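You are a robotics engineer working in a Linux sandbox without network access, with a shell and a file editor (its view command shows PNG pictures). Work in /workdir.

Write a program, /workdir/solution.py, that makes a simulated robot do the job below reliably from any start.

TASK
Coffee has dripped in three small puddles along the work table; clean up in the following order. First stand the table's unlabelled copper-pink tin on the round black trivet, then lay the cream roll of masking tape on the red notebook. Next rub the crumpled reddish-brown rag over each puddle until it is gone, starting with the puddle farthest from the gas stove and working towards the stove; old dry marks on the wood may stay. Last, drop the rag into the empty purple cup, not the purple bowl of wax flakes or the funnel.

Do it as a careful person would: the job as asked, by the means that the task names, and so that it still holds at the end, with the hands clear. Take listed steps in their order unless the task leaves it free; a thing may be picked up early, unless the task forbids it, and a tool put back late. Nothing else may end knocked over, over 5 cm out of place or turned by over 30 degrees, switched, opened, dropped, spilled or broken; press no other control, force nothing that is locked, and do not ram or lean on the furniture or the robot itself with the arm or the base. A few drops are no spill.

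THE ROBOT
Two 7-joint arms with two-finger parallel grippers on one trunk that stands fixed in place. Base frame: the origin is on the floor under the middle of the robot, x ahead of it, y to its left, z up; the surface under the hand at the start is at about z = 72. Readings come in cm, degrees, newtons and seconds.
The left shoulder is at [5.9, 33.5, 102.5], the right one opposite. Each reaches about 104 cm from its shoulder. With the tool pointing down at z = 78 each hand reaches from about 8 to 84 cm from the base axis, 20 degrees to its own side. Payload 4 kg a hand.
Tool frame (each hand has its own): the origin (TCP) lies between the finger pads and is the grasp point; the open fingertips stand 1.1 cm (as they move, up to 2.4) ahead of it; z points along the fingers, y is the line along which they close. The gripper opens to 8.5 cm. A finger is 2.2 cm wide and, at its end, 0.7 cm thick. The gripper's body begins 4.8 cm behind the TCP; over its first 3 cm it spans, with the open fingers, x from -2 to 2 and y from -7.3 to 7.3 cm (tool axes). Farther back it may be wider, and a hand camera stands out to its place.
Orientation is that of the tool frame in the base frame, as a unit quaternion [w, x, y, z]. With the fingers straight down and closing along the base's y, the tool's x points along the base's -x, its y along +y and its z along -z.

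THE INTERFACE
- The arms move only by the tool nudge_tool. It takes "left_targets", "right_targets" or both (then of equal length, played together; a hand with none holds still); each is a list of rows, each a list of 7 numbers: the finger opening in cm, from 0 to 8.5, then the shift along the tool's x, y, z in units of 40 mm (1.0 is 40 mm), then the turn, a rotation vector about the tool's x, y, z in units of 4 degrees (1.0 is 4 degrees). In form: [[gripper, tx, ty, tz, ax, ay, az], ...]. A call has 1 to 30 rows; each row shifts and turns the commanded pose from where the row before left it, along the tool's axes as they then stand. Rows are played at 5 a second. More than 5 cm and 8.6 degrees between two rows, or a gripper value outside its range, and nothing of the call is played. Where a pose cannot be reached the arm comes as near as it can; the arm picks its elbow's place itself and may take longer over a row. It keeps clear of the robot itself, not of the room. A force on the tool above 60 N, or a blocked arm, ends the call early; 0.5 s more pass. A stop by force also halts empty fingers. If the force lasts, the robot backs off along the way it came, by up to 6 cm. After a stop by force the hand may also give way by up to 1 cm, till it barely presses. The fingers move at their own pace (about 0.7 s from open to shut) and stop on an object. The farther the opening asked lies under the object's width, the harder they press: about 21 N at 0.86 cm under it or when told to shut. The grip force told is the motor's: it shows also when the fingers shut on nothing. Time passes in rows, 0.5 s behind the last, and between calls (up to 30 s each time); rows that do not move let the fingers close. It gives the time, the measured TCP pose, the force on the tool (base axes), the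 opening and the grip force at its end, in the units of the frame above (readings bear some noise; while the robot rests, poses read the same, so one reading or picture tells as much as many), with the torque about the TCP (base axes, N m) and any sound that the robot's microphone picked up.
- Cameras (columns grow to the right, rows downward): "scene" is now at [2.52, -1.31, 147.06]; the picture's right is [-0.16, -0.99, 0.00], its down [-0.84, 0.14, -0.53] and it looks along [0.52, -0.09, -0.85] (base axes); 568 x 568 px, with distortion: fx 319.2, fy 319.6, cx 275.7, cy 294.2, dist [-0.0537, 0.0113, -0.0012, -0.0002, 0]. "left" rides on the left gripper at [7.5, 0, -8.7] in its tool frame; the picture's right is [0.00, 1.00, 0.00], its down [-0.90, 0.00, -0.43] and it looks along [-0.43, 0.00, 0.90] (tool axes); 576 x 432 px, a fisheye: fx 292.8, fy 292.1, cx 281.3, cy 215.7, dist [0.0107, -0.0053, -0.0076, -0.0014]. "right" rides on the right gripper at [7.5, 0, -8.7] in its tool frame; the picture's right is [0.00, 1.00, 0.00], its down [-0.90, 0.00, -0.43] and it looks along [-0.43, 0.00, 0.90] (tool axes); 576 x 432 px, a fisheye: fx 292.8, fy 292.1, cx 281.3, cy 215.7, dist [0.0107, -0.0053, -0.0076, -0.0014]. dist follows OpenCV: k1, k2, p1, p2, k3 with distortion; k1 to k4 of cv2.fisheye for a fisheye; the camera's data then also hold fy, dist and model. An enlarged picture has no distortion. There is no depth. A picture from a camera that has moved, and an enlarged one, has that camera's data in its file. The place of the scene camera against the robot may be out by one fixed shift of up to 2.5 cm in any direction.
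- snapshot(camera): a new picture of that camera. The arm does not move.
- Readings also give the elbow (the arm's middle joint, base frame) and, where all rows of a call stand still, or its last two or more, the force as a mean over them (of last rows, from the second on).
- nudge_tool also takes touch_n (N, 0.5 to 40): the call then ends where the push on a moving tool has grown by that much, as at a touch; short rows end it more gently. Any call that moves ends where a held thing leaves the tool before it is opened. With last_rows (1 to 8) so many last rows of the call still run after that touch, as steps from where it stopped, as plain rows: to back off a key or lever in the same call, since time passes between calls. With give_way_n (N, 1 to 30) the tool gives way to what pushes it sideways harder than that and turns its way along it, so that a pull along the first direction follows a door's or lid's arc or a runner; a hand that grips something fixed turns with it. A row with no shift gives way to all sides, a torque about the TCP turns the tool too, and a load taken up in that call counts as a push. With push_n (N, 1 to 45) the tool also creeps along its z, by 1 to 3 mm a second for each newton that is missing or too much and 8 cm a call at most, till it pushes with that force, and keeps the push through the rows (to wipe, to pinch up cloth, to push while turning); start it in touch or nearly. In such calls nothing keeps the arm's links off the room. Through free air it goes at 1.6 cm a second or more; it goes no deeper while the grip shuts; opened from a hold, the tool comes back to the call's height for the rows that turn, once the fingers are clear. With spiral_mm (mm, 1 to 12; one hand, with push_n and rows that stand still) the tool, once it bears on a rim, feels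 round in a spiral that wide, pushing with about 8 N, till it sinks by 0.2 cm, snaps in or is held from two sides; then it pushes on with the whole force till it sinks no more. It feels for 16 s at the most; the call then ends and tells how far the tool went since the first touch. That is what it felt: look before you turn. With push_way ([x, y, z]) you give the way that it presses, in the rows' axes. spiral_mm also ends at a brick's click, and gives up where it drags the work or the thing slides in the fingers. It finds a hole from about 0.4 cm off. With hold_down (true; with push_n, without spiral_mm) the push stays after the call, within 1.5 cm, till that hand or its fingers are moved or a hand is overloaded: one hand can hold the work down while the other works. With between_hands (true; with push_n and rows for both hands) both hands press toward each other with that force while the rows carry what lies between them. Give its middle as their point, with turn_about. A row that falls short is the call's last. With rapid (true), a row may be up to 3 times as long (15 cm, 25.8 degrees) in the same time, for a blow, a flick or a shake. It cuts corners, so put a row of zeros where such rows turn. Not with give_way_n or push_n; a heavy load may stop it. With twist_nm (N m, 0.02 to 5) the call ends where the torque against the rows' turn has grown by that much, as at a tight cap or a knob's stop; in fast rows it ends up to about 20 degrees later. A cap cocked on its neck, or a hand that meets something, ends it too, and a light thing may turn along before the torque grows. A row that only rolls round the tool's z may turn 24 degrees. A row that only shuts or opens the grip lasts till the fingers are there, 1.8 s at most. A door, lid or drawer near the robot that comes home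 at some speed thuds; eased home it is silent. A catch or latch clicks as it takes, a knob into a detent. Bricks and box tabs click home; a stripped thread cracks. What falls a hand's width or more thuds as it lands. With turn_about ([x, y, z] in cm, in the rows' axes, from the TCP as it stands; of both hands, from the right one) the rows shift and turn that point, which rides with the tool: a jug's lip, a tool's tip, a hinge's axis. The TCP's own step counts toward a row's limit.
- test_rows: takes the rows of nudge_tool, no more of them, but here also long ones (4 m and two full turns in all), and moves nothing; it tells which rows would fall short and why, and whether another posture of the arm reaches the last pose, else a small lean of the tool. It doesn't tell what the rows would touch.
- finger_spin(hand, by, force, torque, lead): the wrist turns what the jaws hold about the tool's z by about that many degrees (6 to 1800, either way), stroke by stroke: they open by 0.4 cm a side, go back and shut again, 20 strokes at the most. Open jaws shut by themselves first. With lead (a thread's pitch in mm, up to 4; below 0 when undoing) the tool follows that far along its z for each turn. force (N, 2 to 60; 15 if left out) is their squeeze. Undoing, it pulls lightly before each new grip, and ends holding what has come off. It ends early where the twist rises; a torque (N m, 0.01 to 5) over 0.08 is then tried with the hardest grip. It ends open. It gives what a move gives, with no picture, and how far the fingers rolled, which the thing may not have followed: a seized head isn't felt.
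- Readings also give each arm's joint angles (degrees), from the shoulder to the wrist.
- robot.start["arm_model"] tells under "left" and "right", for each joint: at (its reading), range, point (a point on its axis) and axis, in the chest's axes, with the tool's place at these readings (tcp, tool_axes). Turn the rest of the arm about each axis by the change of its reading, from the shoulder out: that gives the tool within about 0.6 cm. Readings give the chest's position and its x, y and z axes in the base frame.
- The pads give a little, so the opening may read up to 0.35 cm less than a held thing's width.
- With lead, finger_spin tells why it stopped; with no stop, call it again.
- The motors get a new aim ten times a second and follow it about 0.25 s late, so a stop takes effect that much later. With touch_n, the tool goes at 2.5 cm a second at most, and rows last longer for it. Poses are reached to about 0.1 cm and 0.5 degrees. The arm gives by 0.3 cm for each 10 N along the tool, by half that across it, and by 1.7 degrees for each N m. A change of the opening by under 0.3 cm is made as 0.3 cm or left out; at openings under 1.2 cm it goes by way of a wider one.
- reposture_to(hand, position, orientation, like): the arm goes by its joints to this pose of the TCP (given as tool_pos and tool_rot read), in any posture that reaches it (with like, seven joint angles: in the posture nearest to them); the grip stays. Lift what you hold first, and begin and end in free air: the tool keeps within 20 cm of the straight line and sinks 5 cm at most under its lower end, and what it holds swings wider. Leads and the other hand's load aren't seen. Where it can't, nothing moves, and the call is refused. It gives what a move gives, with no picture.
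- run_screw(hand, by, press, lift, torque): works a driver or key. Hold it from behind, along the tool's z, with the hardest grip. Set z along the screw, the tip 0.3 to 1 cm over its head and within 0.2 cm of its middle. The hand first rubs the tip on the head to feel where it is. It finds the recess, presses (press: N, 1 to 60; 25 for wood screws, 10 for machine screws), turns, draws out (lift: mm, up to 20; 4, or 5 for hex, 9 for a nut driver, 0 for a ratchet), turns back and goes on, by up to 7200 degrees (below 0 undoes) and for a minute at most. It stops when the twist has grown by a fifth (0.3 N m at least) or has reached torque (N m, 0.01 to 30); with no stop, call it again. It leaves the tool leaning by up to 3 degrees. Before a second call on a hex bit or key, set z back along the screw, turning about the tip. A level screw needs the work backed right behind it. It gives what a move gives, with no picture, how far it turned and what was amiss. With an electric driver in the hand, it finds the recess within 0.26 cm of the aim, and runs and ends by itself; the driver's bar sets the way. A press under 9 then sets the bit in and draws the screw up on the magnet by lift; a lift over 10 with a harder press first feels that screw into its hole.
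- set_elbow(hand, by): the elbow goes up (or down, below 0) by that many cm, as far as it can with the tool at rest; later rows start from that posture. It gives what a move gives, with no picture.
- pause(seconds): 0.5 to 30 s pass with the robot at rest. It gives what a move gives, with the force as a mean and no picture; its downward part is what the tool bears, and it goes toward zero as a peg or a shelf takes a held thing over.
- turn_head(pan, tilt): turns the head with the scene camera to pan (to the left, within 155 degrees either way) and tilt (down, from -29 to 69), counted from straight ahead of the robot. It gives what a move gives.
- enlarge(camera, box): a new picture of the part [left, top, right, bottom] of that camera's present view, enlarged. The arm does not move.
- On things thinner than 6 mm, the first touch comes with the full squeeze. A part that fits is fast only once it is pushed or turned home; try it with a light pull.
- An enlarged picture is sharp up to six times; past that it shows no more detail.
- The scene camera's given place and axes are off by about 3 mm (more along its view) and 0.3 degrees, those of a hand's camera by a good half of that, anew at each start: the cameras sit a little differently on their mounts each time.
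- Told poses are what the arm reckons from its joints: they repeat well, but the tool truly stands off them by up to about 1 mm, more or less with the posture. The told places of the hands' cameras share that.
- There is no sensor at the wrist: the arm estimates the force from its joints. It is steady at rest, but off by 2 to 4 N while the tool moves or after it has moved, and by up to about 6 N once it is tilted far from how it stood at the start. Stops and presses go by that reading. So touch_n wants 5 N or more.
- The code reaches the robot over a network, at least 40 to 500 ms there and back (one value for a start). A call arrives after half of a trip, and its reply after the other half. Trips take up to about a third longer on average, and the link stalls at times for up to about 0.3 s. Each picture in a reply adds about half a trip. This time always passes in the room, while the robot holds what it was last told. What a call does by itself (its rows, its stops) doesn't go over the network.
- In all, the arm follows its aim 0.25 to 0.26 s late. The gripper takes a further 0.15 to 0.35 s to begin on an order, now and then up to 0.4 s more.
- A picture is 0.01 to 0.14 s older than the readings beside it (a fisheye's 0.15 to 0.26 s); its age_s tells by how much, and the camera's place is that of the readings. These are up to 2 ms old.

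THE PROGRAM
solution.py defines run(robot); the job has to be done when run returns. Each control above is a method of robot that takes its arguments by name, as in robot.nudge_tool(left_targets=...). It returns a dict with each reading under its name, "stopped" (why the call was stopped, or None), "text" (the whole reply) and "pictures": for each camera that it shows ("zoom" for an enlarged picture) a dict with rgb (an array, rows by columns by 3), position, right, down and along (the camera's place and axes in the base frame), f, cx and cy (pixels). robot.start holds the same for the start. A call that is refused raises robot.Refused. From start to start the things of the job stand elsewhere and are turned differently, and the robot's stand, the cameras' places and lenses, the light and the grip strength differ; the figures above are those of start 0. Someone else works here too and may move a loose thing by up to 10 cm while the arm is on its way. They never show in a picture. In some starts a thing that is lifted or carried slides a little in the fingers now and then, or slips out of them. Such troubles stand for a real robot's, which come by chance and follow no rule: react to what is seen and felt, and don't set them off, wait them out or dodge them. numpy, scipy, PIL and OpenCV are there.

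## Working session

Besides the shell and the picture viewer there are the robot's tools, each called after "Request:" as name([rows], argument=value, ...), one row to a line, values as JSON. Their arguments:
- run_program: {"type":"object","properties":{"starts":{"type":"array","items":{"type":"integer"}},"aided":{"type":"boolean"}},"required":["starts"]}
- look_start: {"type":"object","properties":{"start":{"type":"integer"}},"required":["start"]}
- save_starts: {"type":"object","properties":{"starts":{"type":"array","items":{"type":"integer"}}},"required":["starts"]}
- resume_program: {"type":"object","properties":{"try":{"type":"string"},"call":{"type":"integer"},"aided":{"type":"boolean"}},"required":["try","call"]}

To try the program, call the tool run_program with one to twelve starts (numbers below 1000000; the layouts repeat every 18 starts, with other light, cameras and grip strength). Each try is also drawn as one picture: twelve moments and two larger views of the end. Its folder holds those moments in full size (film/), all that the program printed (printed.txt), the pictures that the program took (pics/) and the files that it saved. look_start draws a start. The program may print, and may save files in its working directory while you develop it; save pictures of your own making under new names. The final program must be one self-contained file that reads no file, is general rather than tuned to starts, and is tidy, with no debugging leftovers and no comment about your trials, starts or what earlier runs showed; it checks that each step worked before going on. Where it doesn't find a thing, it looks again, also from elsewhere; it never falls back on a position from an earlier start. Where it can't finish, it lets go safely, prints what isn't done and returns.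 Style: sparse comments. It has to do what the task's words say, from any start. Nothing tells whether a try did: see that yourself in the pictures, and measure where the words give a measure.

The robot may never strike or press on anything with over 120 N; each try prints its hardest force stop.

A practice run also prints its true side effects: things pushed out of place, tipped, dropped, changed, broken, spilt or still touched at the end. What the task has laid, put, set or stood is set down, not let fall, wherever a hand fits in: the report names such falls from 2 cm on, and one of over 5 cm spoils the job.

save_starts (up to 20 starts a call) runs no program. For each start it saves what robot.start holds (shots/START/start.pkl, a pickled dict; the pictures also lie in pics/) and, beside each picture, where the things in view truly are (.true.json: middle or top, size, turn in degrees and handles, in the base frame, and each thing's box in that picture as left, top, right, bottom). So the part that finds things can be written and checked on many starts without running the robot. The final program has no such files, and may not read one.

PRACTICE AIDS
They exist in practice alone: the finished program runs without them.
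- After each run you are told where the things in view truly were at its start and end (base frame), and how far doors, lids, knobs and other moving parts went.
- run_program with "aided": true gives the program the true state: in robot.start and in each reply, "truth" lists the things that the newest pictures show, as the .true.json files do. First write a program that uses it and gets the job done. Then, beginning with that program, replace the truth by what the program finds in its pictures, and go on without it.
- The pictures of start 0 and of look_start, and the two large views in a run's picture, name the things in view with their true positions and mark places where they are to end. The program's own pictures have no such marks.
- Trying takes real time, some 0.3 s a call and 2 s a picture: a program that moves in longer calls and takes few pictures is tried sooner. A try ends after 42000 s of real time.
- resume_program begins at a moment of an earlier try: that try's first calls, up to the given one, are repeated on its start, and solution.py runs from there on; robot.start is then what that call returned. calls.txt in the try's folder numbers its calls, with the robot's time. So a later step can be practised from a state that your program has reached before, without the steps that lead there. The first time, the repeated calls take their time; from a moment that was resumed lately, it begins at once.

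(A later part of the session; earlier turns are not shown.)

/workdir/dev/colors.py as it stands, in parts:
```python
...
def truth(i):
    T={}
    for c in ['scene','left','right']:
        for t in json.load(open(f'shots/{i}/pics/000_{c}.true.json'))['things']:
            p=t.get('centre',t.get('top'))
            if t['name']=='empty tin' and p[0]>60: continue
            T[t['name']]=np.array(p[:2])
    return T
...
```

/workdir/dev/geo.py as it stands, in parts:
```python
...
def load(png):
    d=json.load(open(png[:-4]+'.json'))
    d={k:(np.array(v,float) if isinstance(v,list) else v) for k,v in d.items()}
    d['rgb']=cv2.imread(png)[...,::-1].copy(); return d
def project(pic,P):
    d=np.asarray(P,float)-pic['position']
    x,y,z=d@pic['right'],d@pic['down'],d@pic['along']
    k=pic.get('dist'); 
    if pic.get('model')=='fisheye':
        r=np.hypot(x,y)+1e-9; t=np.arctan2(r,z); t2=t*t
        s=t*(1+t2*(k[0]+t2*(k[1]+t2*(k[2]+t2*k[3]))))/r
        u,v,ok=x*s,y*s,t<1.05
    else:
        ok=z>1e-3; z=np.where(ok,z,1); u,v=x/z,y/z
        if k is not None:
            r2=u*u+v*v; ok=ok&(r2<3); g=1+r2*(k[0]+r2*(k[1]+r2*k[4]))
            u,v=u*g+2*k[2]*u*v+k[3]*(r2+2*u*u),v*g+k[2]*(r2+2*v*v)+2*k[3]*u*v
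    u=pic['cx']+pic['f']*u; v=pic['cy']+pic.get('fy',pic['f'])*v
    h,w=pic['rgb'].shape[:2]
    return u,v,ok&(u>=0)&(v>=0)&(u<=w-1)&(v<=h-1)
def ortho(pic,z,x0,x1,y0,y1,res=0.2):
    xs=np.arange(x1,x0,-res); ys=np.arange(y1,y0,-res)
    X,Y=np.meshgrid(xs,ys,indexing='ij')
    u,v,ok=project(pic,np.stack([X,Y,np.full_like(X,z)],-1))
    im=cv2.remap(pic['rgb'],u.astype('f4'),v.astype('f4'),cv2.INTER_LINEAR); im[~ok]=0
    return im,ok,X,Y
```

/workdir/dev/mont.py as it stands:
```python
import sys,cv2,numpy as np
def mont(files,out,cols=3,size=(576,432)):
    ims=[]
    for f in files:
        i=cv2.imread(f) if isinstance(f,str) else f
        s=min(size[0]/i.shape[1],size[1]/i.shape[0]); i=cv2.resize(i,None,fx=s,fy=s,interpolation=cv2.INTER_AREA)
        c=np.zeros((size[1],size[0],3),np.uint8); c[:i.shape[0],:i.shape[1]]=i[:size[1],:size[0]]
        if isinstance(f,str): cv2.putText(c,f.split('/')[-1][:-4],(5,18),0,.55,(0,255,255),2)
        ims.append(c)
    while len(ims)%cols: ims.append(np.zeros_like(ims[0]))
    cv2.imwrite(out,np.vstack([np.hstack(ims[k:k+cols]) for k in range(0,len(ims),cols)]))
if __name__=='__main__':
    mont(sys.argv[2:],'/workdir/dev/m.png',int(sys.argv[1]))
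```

```bash
cd /workdir; df -h . | tail -1; cat > dev/p1_vision.py <<'EOF'
"""Tin on the trivet, tape on the notebook, three coffee puddles wiped, rag in the cup."""
from collections import namedtuple

import cv2
import numpy as np
from scipy.spatial.transform import Rotation

# Lengths are in cm, angles in degrees, places in the base frame.
TABLE = 72.0
WORK_AREA = (15.0, 95.0, -80.0, 80.0)
TIN_RADIUS, TIN_HEIGHT = 3.35, 5.5
TRIVET_RADIUS, TRIVET_HEIGHT = 9.0, 1.8
TAPE_RADIUS, TAPE_WALL, TAPE_HEIGHT = 4.05, 0.55, 1.8
BOOK_LENGTH, BOOK_WIDTH, BOOK_HEIGHT = 21.0, 14.8, 0.6
CUP_RADIUS, CUP_HEIGHT = 4.95, 5.6
RAG_RADIUS, RAG_HEIGHT = 4.5, 1.0

Hit = namedtuple("Hit", "xy score size turn", defaults=(0.0, 0.0))


def ramp(value, zero, one):
    return np.clip((value - zero) / (one - zero), 0.0, 1.0)


def gap(a, b):
    return float(np.linalg.norm(np.subtract(a, b)))


def heading(angle):
    return np.array([np.cos(np.radians(angle)), np.sin(np.radians(angle))])


def around(xy, reach):
    return xy[0] - reach, xy[0] + reach, xy[1] - reach, xy[1] + reach


def disc(radius):
    size = 2 * max(1, int(round(radius))) + 1
    return cv2.getStructuringElement(cv2.MORPH_ELLIPSE, (size, size))


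class View:
    """A picture whose colours are log ratios to the table's wood: light, red and blue."""

    def __init__(self, picture):
        self.picture = picture
        rgb = cv2.GaussianBlur(picture["rgb"].astype(np.float32), (0, 0), 0.7)
        log = np.log((rgb / self._wood() + 0.06) / 1.06)
        light, red, blue = log[..., 1], log[..., 0] - log[..., 1], log[..., 2] - log[..., 1]
        hidden = np.zeros(light.shape, np.uint8)
        if picture.get("model") == "fisheye":
            hidden[(light < -0.3) & (red < 0.0) & (blue > 0.12) & (blue < 0.7) | (light < -2.2)] = 1
            hidden[:int(picture["cy"] + 0.06 * picture["f"])] = 0
            hidden = cv2.dilate(hidden, disc(3))
        self.layers = np.dstack([light, red, blue, hidden]).astype(np.float32)

    def _wood(self):
        x, y = np.mgrid[20:80:0.7, -60:60:0.7]
        u, v, inside = self.project(np.dstack([x, y, np.full_like(x, TABLE)]))
        rgb = cv2.remap(self.picture["rgb"], u, v, cv2.INTER_NEAREST)
        hue, saturation, value = cv2.split(cv2.cvtColor(rgb, cv2.COLOR_RGB2HSV))
        wood = inside & (hue >= 9) & (hue <= 24) & (saturation > 70) & (value > 60)
        if wood.sum() < 20:
            return np.maximum(self.picture["rgb"].mean(axis=(0, 1)), 1.0)
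        return np.median(rgb[wood], axis=0)

    def project(self, points):
        p = self.picture
        offset = np.asarray(points, float) - p["position"]
        x, y, z = offset @ p["right"], offset @ p["down"], offset @ p["along"]
        k = p.get("dist")
        if p.get("model") == "fisheye":
            r = np.hypot(x, y) + 1e-9
            t = np.arctan2(r, z)
            scale = t * np.polyval([k[3], k[2], k[1], k[0], 1], t * t) / r
            x, y, inside = x * scale, y * scale, t < 1.0
        else:
            x, y = x / np.maximum(z, 1e-3), y / np.maximum(z, 1e-3)
            r2 = x * x + y * y
            inside = (z > 0) & (r2 < 3)
            if k is not None:
                scale = np.polyval([k[4], k[1], k[0], 1], np.minimum(r2, 3))
                x, y = (x * scale + 2 * k[2] * x * y + k[3] * (r2 + 2 * x * x),
                        y * scale + 2 * k[3] * x * y + k[2] * (r2 + 2 * y * y))
        u, v = p["cx"] + p["f"] * x, p["cy"] + p.get("fy", p["f"]) * y
        height, width = p["rgb"].shape[:2]
        inside = inside & (u >= 0) & (u <= width - 1) & (v >= 0) & (v <= height - 1)
        return np.float32(u), np.float32(v), inside


class Plan:
    """A view resampled on a level plane, as if seen from straight above."""

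    def __init__(self, view, z, area, cell):
        self.cell = cell
        self.x, self.y = np.mgrid[area[0]:area[1]:cell, area[2]:area[3]:cell]
        u, v, inside = view.project(np.dstack([self.x, self.y, np.full_like(self.x, z)]))
        self.light, self.red, self.blue, hidden = cv2.split(cv2.remap(view.layers, u, v, cv2.INTER_LINEAR))
        self.seen = inside & (hidden < 0.1)

    def offsets(self, reach):
        n = int(np.ceil(reach / self.cell))
        return np.mgrid[-n:n + 1, -n:n + 1] * self.cell

    def ring(self, inner, outer):
        r = np.hypot(*self.offsets(outer))
        return (r >= inner) & (r < outer)

    def mean(self, values, zone, known):
        """The mean of the known values over a sliding zone, and the share that is known."""
        zone = np.float32(zone) / zone.sum()
        share, total = (cv2.filter2D(np.float32(v), -1, zone, borderType=cv2.BORDER_CONSTANT)
                        for v in (known, values * known))
        return total / np.maximum(share, 1e-3), share

    def contrast(self, likeness, inner, outer, unknown=False):
        known = self.seen & ~np.asarray(unknown)
        (on, on_share), (off, off_share) = (self.mean(likeness, z, known) for z in (inner, outer))
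        return (on - off) * ramp(np.minimum(on_share, off_share), 0.15, 0.4)

    def peak(self, score):
        at = np.unravel_index(np.argmax(score), score.shape)
        top = (score >= score[at] - 0.02) & (np.hypot(self.x - self.x[at], self.y - self.y[at]) < 3)
        return Hit(np.array([self.x[top].mean(), self.y[top].mean()]), float(score[at]))

    def blobs(self, mask, least):
        count, labels, stats, _ = cv2.connectedComponentsWithStats(np.uint8(mask))
        return [labels == i for i in range(1, count) if stats[i, cv2.CC_STAT_AREA] * self.cell ** 2 >= least]

    def middle(self, blob):
        return np.array([self.x[blob].mean(), self.y[blob].mean()])

    def area(self, blob):
        return float(blob.sum()) * self.cell ** 2

    def grown(self, mask, by):
        return (cv2.dilate if by > 0 else cv2.erode)(np.uint8(mask), disc(abs(by) / self.cell)) > 0

    def brown(self):
        return ((self.red > 0.14) & (self.light < -0.35) & (self.light + self.red < -0.12)
                & (self.blue < 0.5) & self.seen)


def find_tin(view, area, base=TABLE):
    plan = Plan(view, base + TIN_HEIGHT, area, 0.2)
    pink = ramp(plan.red, -0.22, -0.13) * ramp(plan.red, 0.25, 0.12) * ramp(plan.light, -0.65, -0.4)
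    glare = 0.7 * ramp(plan.light, 0.3, 0.45)
    lid = ramp(plan.blue, 0.08, 0.2) * np.maximum(pink, glare)
    return plan.peak(plan.contrast(lid, plan.ring(0, TIN_RADIUS), plan.ring(TIN_RADIUS, TIN_RADIUS + 1.2)))


def find_trivet(view, area, base=TABLE):
    plan = Plan(view, base + TRIVET_HEIGHT, area, 0.3)
    iron = ramp(plan.red, 0.02, -0.08) * ramp(plan.blue, 0.1, 0.22) * ramp(plan.light, -0.2, -0.45)
    rim = plan.contrast(iron, plan.ring(TRIVET_RADIUS - 1, TRIVET_RADIUS),
                        plan.ring(TRIVET_RADIUS + 0.3, TRIVET_RADIUS + 2))
    bars, _ = plan.mean(iron, plan.ring(0, TRIVET_RADIUS - 1), plan.seen)
    return plan.peak(rim * ramp(bars, 0.1, 0.25))


def find_tape(view, area, base=TABLE):
    plan = Plan(view, base + TAPE_HEIGHT, area, 0.15)
    cream = ramp(plan.light, -0.25, 0.1) * ramp(plan.blue, 0.1, 0.25) * ramp(plan.red, 0.1, -0.05)
    wall = plan.ring(TAPE_RADIUS - TAPE_WALL, TAPE_RADIUS)
    outside = plan.contrast(cream, wall, plan.ring(TAPE_RADIUS + 0.2, TAPE_RADIUS + 1.2))
    inside = plan.contrast(cream, wall, plan.ring(0, TAPE_RADIUS - TAPE_WALL - 0.2))
    return plan.peak(np.sqrt(np.maximum(outside, 0) * np.maximum(inside, 0)))


def find_notebook(view, area, base=TABLE):
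    plan = Plan(view, base + BOOK_HEIGHT, area, 0.5)
    cover = ramp(plan.red, 0.3, 0.45) * ramp(plan.light + plan.red, -0.45, -0.2) * ramp(plan.blue, 0.7, 0.5)
    printed = (plan.light > 0) & (plan.blue > 0.3)
    x, y = plan.offsets(np.hypot(BOOK_LENGTH, BOOK_WIDTH) / 2 + 3)
    hits = []
    for turn in range(0, 180, 6):
        c, s = heading(turn)
        beyond = np.maximum(abs(c * x + s * y) - BOOK_LENGTH / 2, abs(c * y - s * x) - BOOK_WIDTH / 2)
        score = plan.contrast(cover, beyond < 0, (beyond >= 0) & (beyond < 2), printed)
        hits.append(plan.peak(score)._replace(turn=turn))
    return max(hits, key=lambda hit: hit.score)


def find_cup(view, area, base=TABLE):
    plan = Plan(view, base + CUP_HEIGHT, area, 0.2)
    purple = ramp(plan.blue, 0.55, 0.8) * ramp(plan.red, -0.3, -0.15)
    rim = plan.ring(CUP_RADIUS, CUP_RADIUS + 1.2)
    rag = plan.brown()
    whole = plan.contrast(purple, plan.ring(0, CUP_RADIUS), rim, rag)
    return plan.peak((whole + plan.contrast(purple, plan.ring(CUP_RADIUS - 1.2, CUP_RADIUS), rim, rag)) / 2)


def find_rag(view, area, base=TABLE):
    plan = Plan(view, base + RAG_HEIGHT, area, 0.2)
    mask = plan.grown(plan.grown(plan.brown(), -0.3), 0.3)
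    best = Hit(np.zeros(2), 0.0)
    for blob in plan.blobs(plan.grown(plan.grown(mask, 0.5), -0.5), 8):
        points = np.float32(np.column_stack([plan.x[blob], plan.y[blob]]))
        middle, sides, turn = cv2.minAreaRect(points)
        core = plan.grown(blob, -0.5) & mask
        if not core.any():
            continue
        size = plan.area(blob)
        creases = np.subtract(*np.percentile(plan.light[core], [80, 20]))
        score = (ramp(size, 8, 22) * ramp(size, 130, 90) * ramp(min(sides), 2, 3.5) * ramp(max(sides), 18, 14)
                 * ramp(size / (sides[0] * sides[1] + 1e-6), 0.3, 0.6) * ramp(creases, 0.06, 0.2)
                 * ramp(np.median(plan.red[core]), 0.12, 0.24) * ramp(np.median(plan.red[core]), 0.7, 0.55)
                 * ramp(np.median(plan.blue[core]), -0.25, -0.08))
        if score > best.score:
            best = Hit(plan.middle(blob), float(score), size, turn + (90 if sides[0] < sides[1] else 0))
    return best


def find_puddles(view, area):
    plan = Plan(view, TABLE, area, 0.15)
    coffee = plan.brown() & (plan.blue < 0.1)
    wood = (abs(plan.red + 0.05) < 0.2) & (plan.light > -0.45) & (abs(plan.blue - 0.05) < 0.3)
    hits = []
    for blob in plan.blobs(plan.grown(plan.grown(coffee, 0.5), -0.5), 2.5):
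        border = plan.grown(blob, 1.8) & ~plan.grown(blob, 0.6)
        points = np.float32(np.column_stack([plan.x[blob], plan.y[blob]]))
        middle, radius = cv2.minEnclosingCircle(points)
        score = ((wood & plan.seen)[border].mean() * ramp(radius, 5.5, 4.0)
                 * ramp(plan.area(blob) / (np.pi * radius ** 2), 0.1, 0.25)
                 * ramp(np.median(plan.blue[blob & coffee]), 0.05, -0.05))
        if score > 0.6:
            hits.append(Hit(np.array(middle), float(score), radius))
    return hits
EOF
cat > dev/ev0.py <<'EOF'
import sys,time; sys.path.insert(0,'dev')
from geo import load
from colors import truth
from p1_vision import *
F=dict(tin=(find_tin,'empty tin'),trivet=(find_trivet,'trivet'),tape=(find_tape,'masking tape roll'),notebook=(find_notebook,'notebook'),cup=(find_cup,'plastic cup'),rag=(find_rag,'rag'))
S={}
for i in range(58):
    T=truth(i); o=T['rag']-[55,15.1]
    for c in ['scene','left','right']:
        v=View(load(f'shots/{i}/pics/000_{c}.png'))
        for k,(f,n) in F.items():
            t=time.time(); h=f(v,WORK_AREA); S.setdefault((k,c),[]).append((gap(h.xy,T[n]),h.score,i,time.time()-t,*(h.xy-T[n])))
        P=find_puddles(v,WORK_AREA); G=o+[[47.2,-4.7],[40.2,9.3],[40.1,30]]
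        d=[min(gap(h.xy,g) for g in G) for h in P]
        S.setdefault(('pud',c),[]).append((sum(x<4 for x in d),sum(x>=4 for x in d)))
        for h,x in zip(P,d):
            if x>=4: print('false puddle',i,c,h.xy-o,h.score,h.size)
np.set_printoptions(precision=2,suppress=True)
for k in sorted(S):
    A=np.array(S[k])
    if k[0]=='pud': print(k,np.bincount(A[:,0]),A[:,1].sum()); continue
    g=A[:,0]<4.5
    print(k,'ok',g.sum(),'err',np.percentile(A[g,0],[50,90,100]) if g.any() else '','score',np.percentile(A[g,1],[0,10,50]) if g.any() else '','bias',A[g,4:].mean(0),'wrong',np.sort(A[~g,1])[-3:],A[~g][np.argsort(A[~g,1])[-2:],2],'t %.2f'%A[:,3].mean())
EOF
time python3 dev/ev0.py
```

```text
/dev/vda        252G  1.7G   80G   3% /
false puddle 0 scene [38.25      -2.5250001] 0.9856418918918919 2.819340944290161
false puddle 0 left [38.16427994 -3.17499948] 0.9805068226120858 3.3800511360168457
false puddle 0 right [38.23371887 -3.32067895] 0.669625434146645 3.0889642238616943
false puddle 1 scene [35.14999962 -4.4000001 ] 0.8469019909769581 2.2300100326538086
false puddle 1 left [37.74380493 -4.21697092] 0.8943511889531062 4.132168769836426
false puddle 2 scene [36.15000153 -2.4749999 ] 1.0 2.353952646255493
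false puddle 2 left [37.49250031 -4.84500027] 0.7870629700972008 4.269682884216309
false puddle 3 scene [37.17499924 -2.27499962] 0.9964317573595004 2.75169038772583
false puddle 3 left [38.3187294  -3.42813396] 0.887238352464551 3.8578310012817383
false puddle 4 scene [36.15000153 -3.39999962] 1.0 2.988828420639038
false puddle 4 left [37.84048843 -3.64079285] 0.9805115712545676 3.551194190979004
false puddle 5 scene [35.125      -4.77499962] 0.9710820895522388 2.521260976791382
false puddle 5 left [38.12371063 -3.47170043] 0.9764982373678026 3.7061798572540283
false puddle 6 scene [37.27500153 -4.52499962] 1.0 2.8003227710723877
false puddle 6 left [38.10976791 -3.19740868] 0.9739130434782609 3.5206995010375977
false puddle 7 scene [38.17500305 -4.57499981] 0.9990319457889641 2.383636951446533
false puddle 7 left [38.24949265 -3.82701492] 0.9410063620589937 3.8737845420837402
false puddle 8 scene [37.34999847 -2.42499924] 0.9907621247113164 3.2804391384124756
false puddle 8 left [38.1159935  -3.79843998] 0.9315689771736141 4.073195934295654
false puddle 9 scene [37.70000076 -4.        ] 0.9910233393177738 2.7373435497283936
false puddle 9 right [38.29999924 -3.47500038] 0.6434200884610978 2.7872347831726074
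false puddle 9 right [ 77.8999939  -25.97499847] 0.611368909512761 1.651802897453308
false puddle 10 scene [36.82500076 -2.42500019] 1.0 3.148313283920288
false puddle 10 left [37.80450439 -3.53421783] 0.9763636363636363 3.567401647567749
false puddle 10 right [38.09999847 -3.85000038] 0.7294882209585702 2.9125733375549316
false puddle 10 right [ 78.9750061  -25.97499847] 0.6956889264581573 2.7270474433898926
false puddle 11 scene [36.51037598 -1.14199638] 0.995291902071563 2.412149429321289
false puddle 11 left [38.175354   -3.87589359] 0.8390879478827361 3.9261302947998047
false puddle 12 scene [35.84999847 -5.10000038] 0.9948761742100769 2.8461496829986572
false puddle 12 left [37.80586624 -3.99720955] 0.9506308283049918 3.9878013134002686
false puddle 13 scene [36.64999962 -5.17500019] 0.9941348973607038 2.4012715816497803
false puddle 13 left [37.99340439 -4.78372192] 0.7292296793324377 4.376070499420166
false puddle 14 scene [35.79999924 -4.14999962] 0.9957191780821918 2.8854074478149414
false puddle 14 left [37.95130539 -4.32301807] 0.9616469261139312 3.9388136863708496
false puddle 15 scene [38.09999847 -3.30000019] 0.9885462555066079 2.8461496829986572
false puddle 15 left [38.10850525 -3.89089012] 0.8642677743996265 4.138160228729248
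false puddle 15 right [38.47499847 -3.67500019] 0.9083728278041074 3.061349630355835
false puddle 16 scene [36.67500305 -4.07499981] 1.0 2.971841812133789
false puddle 16 left [38.11582184 -4.3941555 ] 0.7957391771867891 4.271341323852539
false puddle 16 right [38.02500153 -4.14999962] 0.6203660978210731 2.874664783477783
false puddle 17 scene [34.72499847 -2.7750001 ] 1.0 1.5910905599594116
false puddle 18 scene [37.22838211 -4.36351156] 0.9979959919839679 2.067194938659668
false puddle 18 left [37.98537445 -5.16700888] 0.6249309355212797 4.524856090545654
false puddle 20 scene [35.70000076 -4.5       ] 0.9991680532445923 2.897080659866333
false puddle 20 left [38.1560173  -2.29840851] 0.9641985353946297 2.5543532371520996
false puddle 20 right [ 78.5249939  -26.39999962] 0.6557223264540337 2.537938356399536
false puddle 21 scene [36.03666878 -2.29666805] 0.9839948231302407 2.496800422668457
false puddle 21 left [37.79377747 -4.07958794] 0.8192030867521516 4.238945007324219
false puddle 22 scene [38.32500076 -1.45000076] 0.9984239558707644 3.2563440799713135
false puddle 22 left [37.96350098 -3.6325016 ] 0.983032293377121 3.971306085586548
false puddle 23 scene [38.04999924 -3.2750001 ] 1.0 2.894166946411133
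false puddle 23 left [38.37598801 -4.27664661] 0.8103298118665175 4.253471374511719
false puddle 24 scene [35.62499619 -1.18552589] 0.925609756097561 1.4817585945129395
false puddle 24 left [37.29907608 -2.68055439] 0.9454958364875095 3.151231288909912
false puddle 25 scene [35.80312729 -4.26562595] 1.0 2.1933298110961914
false puddle 25 left [37.92721176 -4.37088585] 0.7711266710533656 4.296224594116211
false puddle 26 scene [36.29999924 -2.27499962] 1.0 2.1956915855407715
false puddle 26 left [37.58693695 -3.36254883] 0.974169741697417 3.583601474761963
false puddle 27 scene [37.09999847 -4.22499943] 1.0 2.3682477474212646
false puddle 27 left [38.58333588 -2.99999809] 0.9713687150837989 3.152918815612793
false puddle 28 scene [35.55000305 -3.92500019] 1.0 2.8392245769500732
false puddle 28 left [37.41346741 -4.19327164] 0.8600856520240789 4.1734113693237305
false puddle 29 left [38.12206268 -3.31444073] 0.9700187382885697 3.490168571472168
false puddle 30 scene [37.875 -3.375] 1.0 2.467132568359375
false puddle 30 left [38.32396317 -3.59662628] 0.9559178743961353 3.603691339492798
false puddle 30 right [38.25       -3.97500038] 0.6398927250433774 2.650691032409668
false puddle 30 right [ 78.04116821 -25.94602585] 0.6013257575757576 2.271862506866455
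false puddle 32 scene [38.20000076 -3.77499962] 0.9868114817688131 3.1652424335479736
false puddle 32 left [38.65000153 -4.09033775] 0.8138500637478299 4.237129211425781
false puddle 33 scene [35.47499847 -4.5       ] 1.0 2.456850528717041
false puddle 33 left [38.00949478 -3.75762558] 0.9767441860465116 3.9407999515533447
false puddle 34 scene [35.84999847 -2.5       ] 0.9912126537785588 2.8854076862335205
false puddle 34 left [37.76364136 -3.62166882] 0.9118488838008014 3.8996870517730713
false puddle 35 scene [37.896698   -2.09006071] 0.9896157840083074 1.9802955389022827
false puddle 35 left [38.30640411 -3.96598339] 0.9857630979498861 3.875403642654419
false puddle 36 scene [35.86697388 -4.56353855] 1.0 2.311307668685913
false puddle 36 left [37.64847946 -4.44834995] 0.8883959288086839 4.142357349395752
false puddle 37 scene [36.875      -3.04999995] 0.9877358490566037 2.537938117980957
false puddle 37 left [39.16300964 -3.28975201] 0.923956931359354 3.775524139404297
false puddle 38 scene [37.875      -2.32499981] 1.0 2.5212595462799072
false puddle 38 left [37.86766052 -4.36335087] 0.7627558723154427 4.292057514190674
false puddle 38 right [ 78.23266602 -25.43642235] 0.6049618320610687 2.46248459815979
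false puddle 39 scene [37.625      -4.82500076] 0.9973730297723292 2.8243257999420166
false puddle 39 left [38.03191376 -3.22606182] 0.9747340425531915 3.3365535736083984
false puddle 40 scene [37.125 -2.125] 0.9981718464351006 2.710496425628662
false puddle 40 left [38.13530731 -4.53363609] 0.6523000603371506 4.479030609130859
false puddle 41 scene [37.375      -2.82500005] 0.9655172413793104 2.727048397064209
false puddle 41 left [37.92024231 -4.45705462] 0.8509593892224969 4.1537275314331055
false puddle 42 scene [37.72499847 -3.92499924] 0.9972067039106145 2.503347635269165
false puddle 42 left [37.89335251 -3.43192005] 0.9872739450770261 3.2566769123077393
false puddle 43 scene [37.79999924 -2.92500019] 0.9950617283950617 2.8863823413848877
false puddle 43 left [37.83000183 -4.07999802] 0.9277218067728903 4.038637638092041
false puddle 43 right [37.79999924 -4.80000019] 0.7459976681410307 2.2700119018554688
false puddle 44 scene [36.15000153 -3.92500019] 0.9956822107081175 2.8392245769500732
false puddle 44 left [38.09999847 -3.75769615] 0.9849718221665623 3.544118881225586
false puddle 45 left [38.05033112 -2.89868832] 0.9693042291950886 3.2008347511291504
false puddle 46 scene [36.90000153 -1.60000038] 1.0 2.473963499069214
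false puddle 46 left [37.94399643 -2.83200645] 0.9728997289972899 3.2250449657440186
false puddle 47 scene [37.17499924 -4.44999981] 0.7732446983266332 2.577526092529297
false puddle 47 left [38.24084473 -3.03556538] 0.951693851944793 3.455430269241333
false puddle 48 scene [37.19999695 -2.32499981] 0.9991235758106923 2.692798376083374
false puddle 48 left [38.41376877 -2.21932316] 0.9709425939050319 3.29006290435791
false puddle 48 right [37.96371078 -3.40559483] 0.9060328323740706 3.1224563121795654
false puddle 49 left [37.53458023 -3.9130764 ] 0.9795467108899945 3.940751075744629
false puddle 50 scene [37.45000076 -2.64999962] 0.9875724937862469 2.947132110595703
false puddle 50 left [37.97499847 -4.04500484] 0.7528336021337616 4.324522972106934
false puddle 51 scene [35.70000076 -2.25      ] 1.0 2.483041286468506
false puddle 51 left [37.71801376 -3.98383045] 0.6534048639395446 4.465731620788574
false puddle 52 scene [35.84999847 -4.22499943] 0.9984 3.1652419567108154
false puddle 52 left [37.82500076 -3.22500038] 0.962468193384224 3.4032208919525146
false puddle 53 scene [37.19999695 -4.125     ] 0.9756613756613757 2.11211895942688
false puddle 53 left [38.28479767 -3.90154457] 0.9696799550814149 3.931649684906006
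false puddle 54 scene [37.34758377 -2.47177386] 1.0 2.127000093460083
false puddle 54 left [38.29546738 -3.73347592] 0.9536221387364844 4.03552770614624
false puddle 56 scene [37.42499924 -4.79999924] 0.9959316517493898 3.0641045570373535
false puddle 56 left [38.41321564 -2.59921026] 0.9661417322834646 2.742757558822632
false puddle 57 scene [37.02500153 -2.5       ] 1.0 2.637925863265991
false puddle 57 left [37.72058868 -4.16418648] 0.7611925725086194 4.239891052246094
('cup', 'left') ok 58 err [0.36 0.54 0.73] score [0.74 0.93 0.95] bias [-0.16 -0.19] wrong [] [] t 0.11
('cup', 'right') ok 42 err [0.68 1.08 3.94] score [0.4  0.63 0.86] bias [-0.25 -0.71] wrong [0.48 0.52 0.55] [29. 48.] t 0.12
('cup', 'scene') ok 58 err [1.55 2.3  3.06] score [0.84 0.88 0.91] bias [-0.55 -0.38] wrong [] [] t 0.12
('notebook', 'left') ok 58 err [1.1  3.05 3.65] score [0.62 0.64 0.69] bias [-0.44 -0.42] wrong [] [] t 0.44
('notebook', 'right') ok 58 err [0.71 1.02 1.84] score [0.52 0.68 0.72] bias [ 0.13 -0.59] wrong [] [] t 0.44
('notebook', 'scene') ok 57 err [1.39 2.25 3.57] score [0.6  0.64 0.67] bias [-0.49  0.35] wrong [0.58] [1.] t 0.44
('pud', 'left') [ 0  0  0 58] 53
('pud', 'right') [ 0  0 34 24] 13
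('pud', 'scene') [ 0  0  0 58] 52
('rag', 'left') ok 58 err [0.3  0.52 0.66] score [1. 1. 1.] bias [ 0.03 -0.18] wrong [] [] t 0.02
('rag', 'right') ok 58 err [0.73 1.   1.32] score [1. 1. 1.] bias [-0.07 -0.69] wrong [] [] t 0.03
('rag', 'scene') ok 58 err [1.5  2.24 2.66] score [1. 1. 1.] bias [-0.55 -0.18] wrong [] [] t 0.03
('tape', 'left') ok 58 err [0.27 0.5  0.68] score [0.84 0.9  0.93] bias [-0.05  0.12] wrong [] [] t 0.22
('tape', 'right') ok 57 err [0.21 0.45 0.56] score [0.47 0.5  0.6 ] bias [-0.07 -0.07] wrong [0.32] [27.] t 0.23
('tape', 'scene') ok 58 err [1.4  1.95 2.27] score [0.89 0.92 0.94] bias [-0.16  0.17] wrong [] [] t 0.22
('tin', 'left') ok 55 err [0.28 0.62 2.2 ] score [0.67 0.78 0.86] bias [-0.04 -0.02] wrong [0.42 0.43 0.58] [55. 19.] t 0.06
('tin', 'right') ok 54 err [0.19 0.34 0.61] score [0.59 0.64 0.73] bias [-0.02  0.06] wrong [0.44 0.45 0.48] [54. 27.] t 0.07
('tin', 'scene') ok 58 err [1.39 2.07 2.47] score [0.87 0.9  0.91] bias [-0.16  0.41] wrong [] [] t 0.06
('trivet', 'left') ok 23 err [0.61 0.91 1.73] score [0.57 0.62 0.93] bias [-0.19  0.55] wrong [0.51 0.52 0.53] [51. 15.] t 0.05
('trivet', 'right') ok 58 err [0.27 0.43 0.65] score [0.84 0.86 0.92] bias [-0.05  0.12] wrong [] [] t 0.05
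('trivet', 'scene') ok 58 err [1.51 2.35 2.89] score [0.64 0.71 0.81] bias [-0.24  0.83] wrong [] [] t 0.05
real	3m3.085s
user	2m57.763s
sys	0m6.639s
```

```bash
cd /workdir; cat > dev/ev1.py <<'EOF'
import sys,time; sys.path.insert(0,'dev')
from geo import load,ortho
from colors import truth
from p1_vision import *
from mont import mont
ims=[]
for i,c in [(17,'scene'),(13,'scene'),(7,'scene'),(2,'scene'),(17,'left'),(9,'left'),(4,'left')]:
    p=load(f'shots/{i}/pics/000_{c}.png'); v=View(p)
    l,a,b,h=cv2.split(v.layers)
    m=(a<-.5)&(b<.62)&(b+a<-.12)
    im=p['rgb'][...,::-1].copy(); o=im.copy(); o[m]=(0,0,255)
    s=np.s_[150:400,:200] if c=='scene' else np.s_[130:380,376:]
    ims.append(cv2.resize(np.hstack([im[s],o[s]]),None,fx=1.4,fy=1.4))
p=load('shots/13/pics/000_right.png'); T=truth(13); n=T['notebook']
im,ok,X,Y=ortho(p,72.6,n[0]-15,n[0]+15,n[1]-15,n[1]+15,.1)
red=((im[...,0]>1.9*im[...,1].astype(int))&(im[...,0]>130)).astype('u1'); red=cv2.morphologyEx(red,cv2.MORPH_OPEN,np.ones((5,5)))
print(cv2.minAreaRect(np.argwhere(red).astype('f4')))
ims.append(im[...,::-1].copy())
mont(ims,'dev/m.png',3,(560,350))
EOF
python3 dev/ev1.py
```

```text
((149.31948852539062, 150.31004333496094), (209.4882354736328, 168.09326171875), 14.264512062072754)
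```

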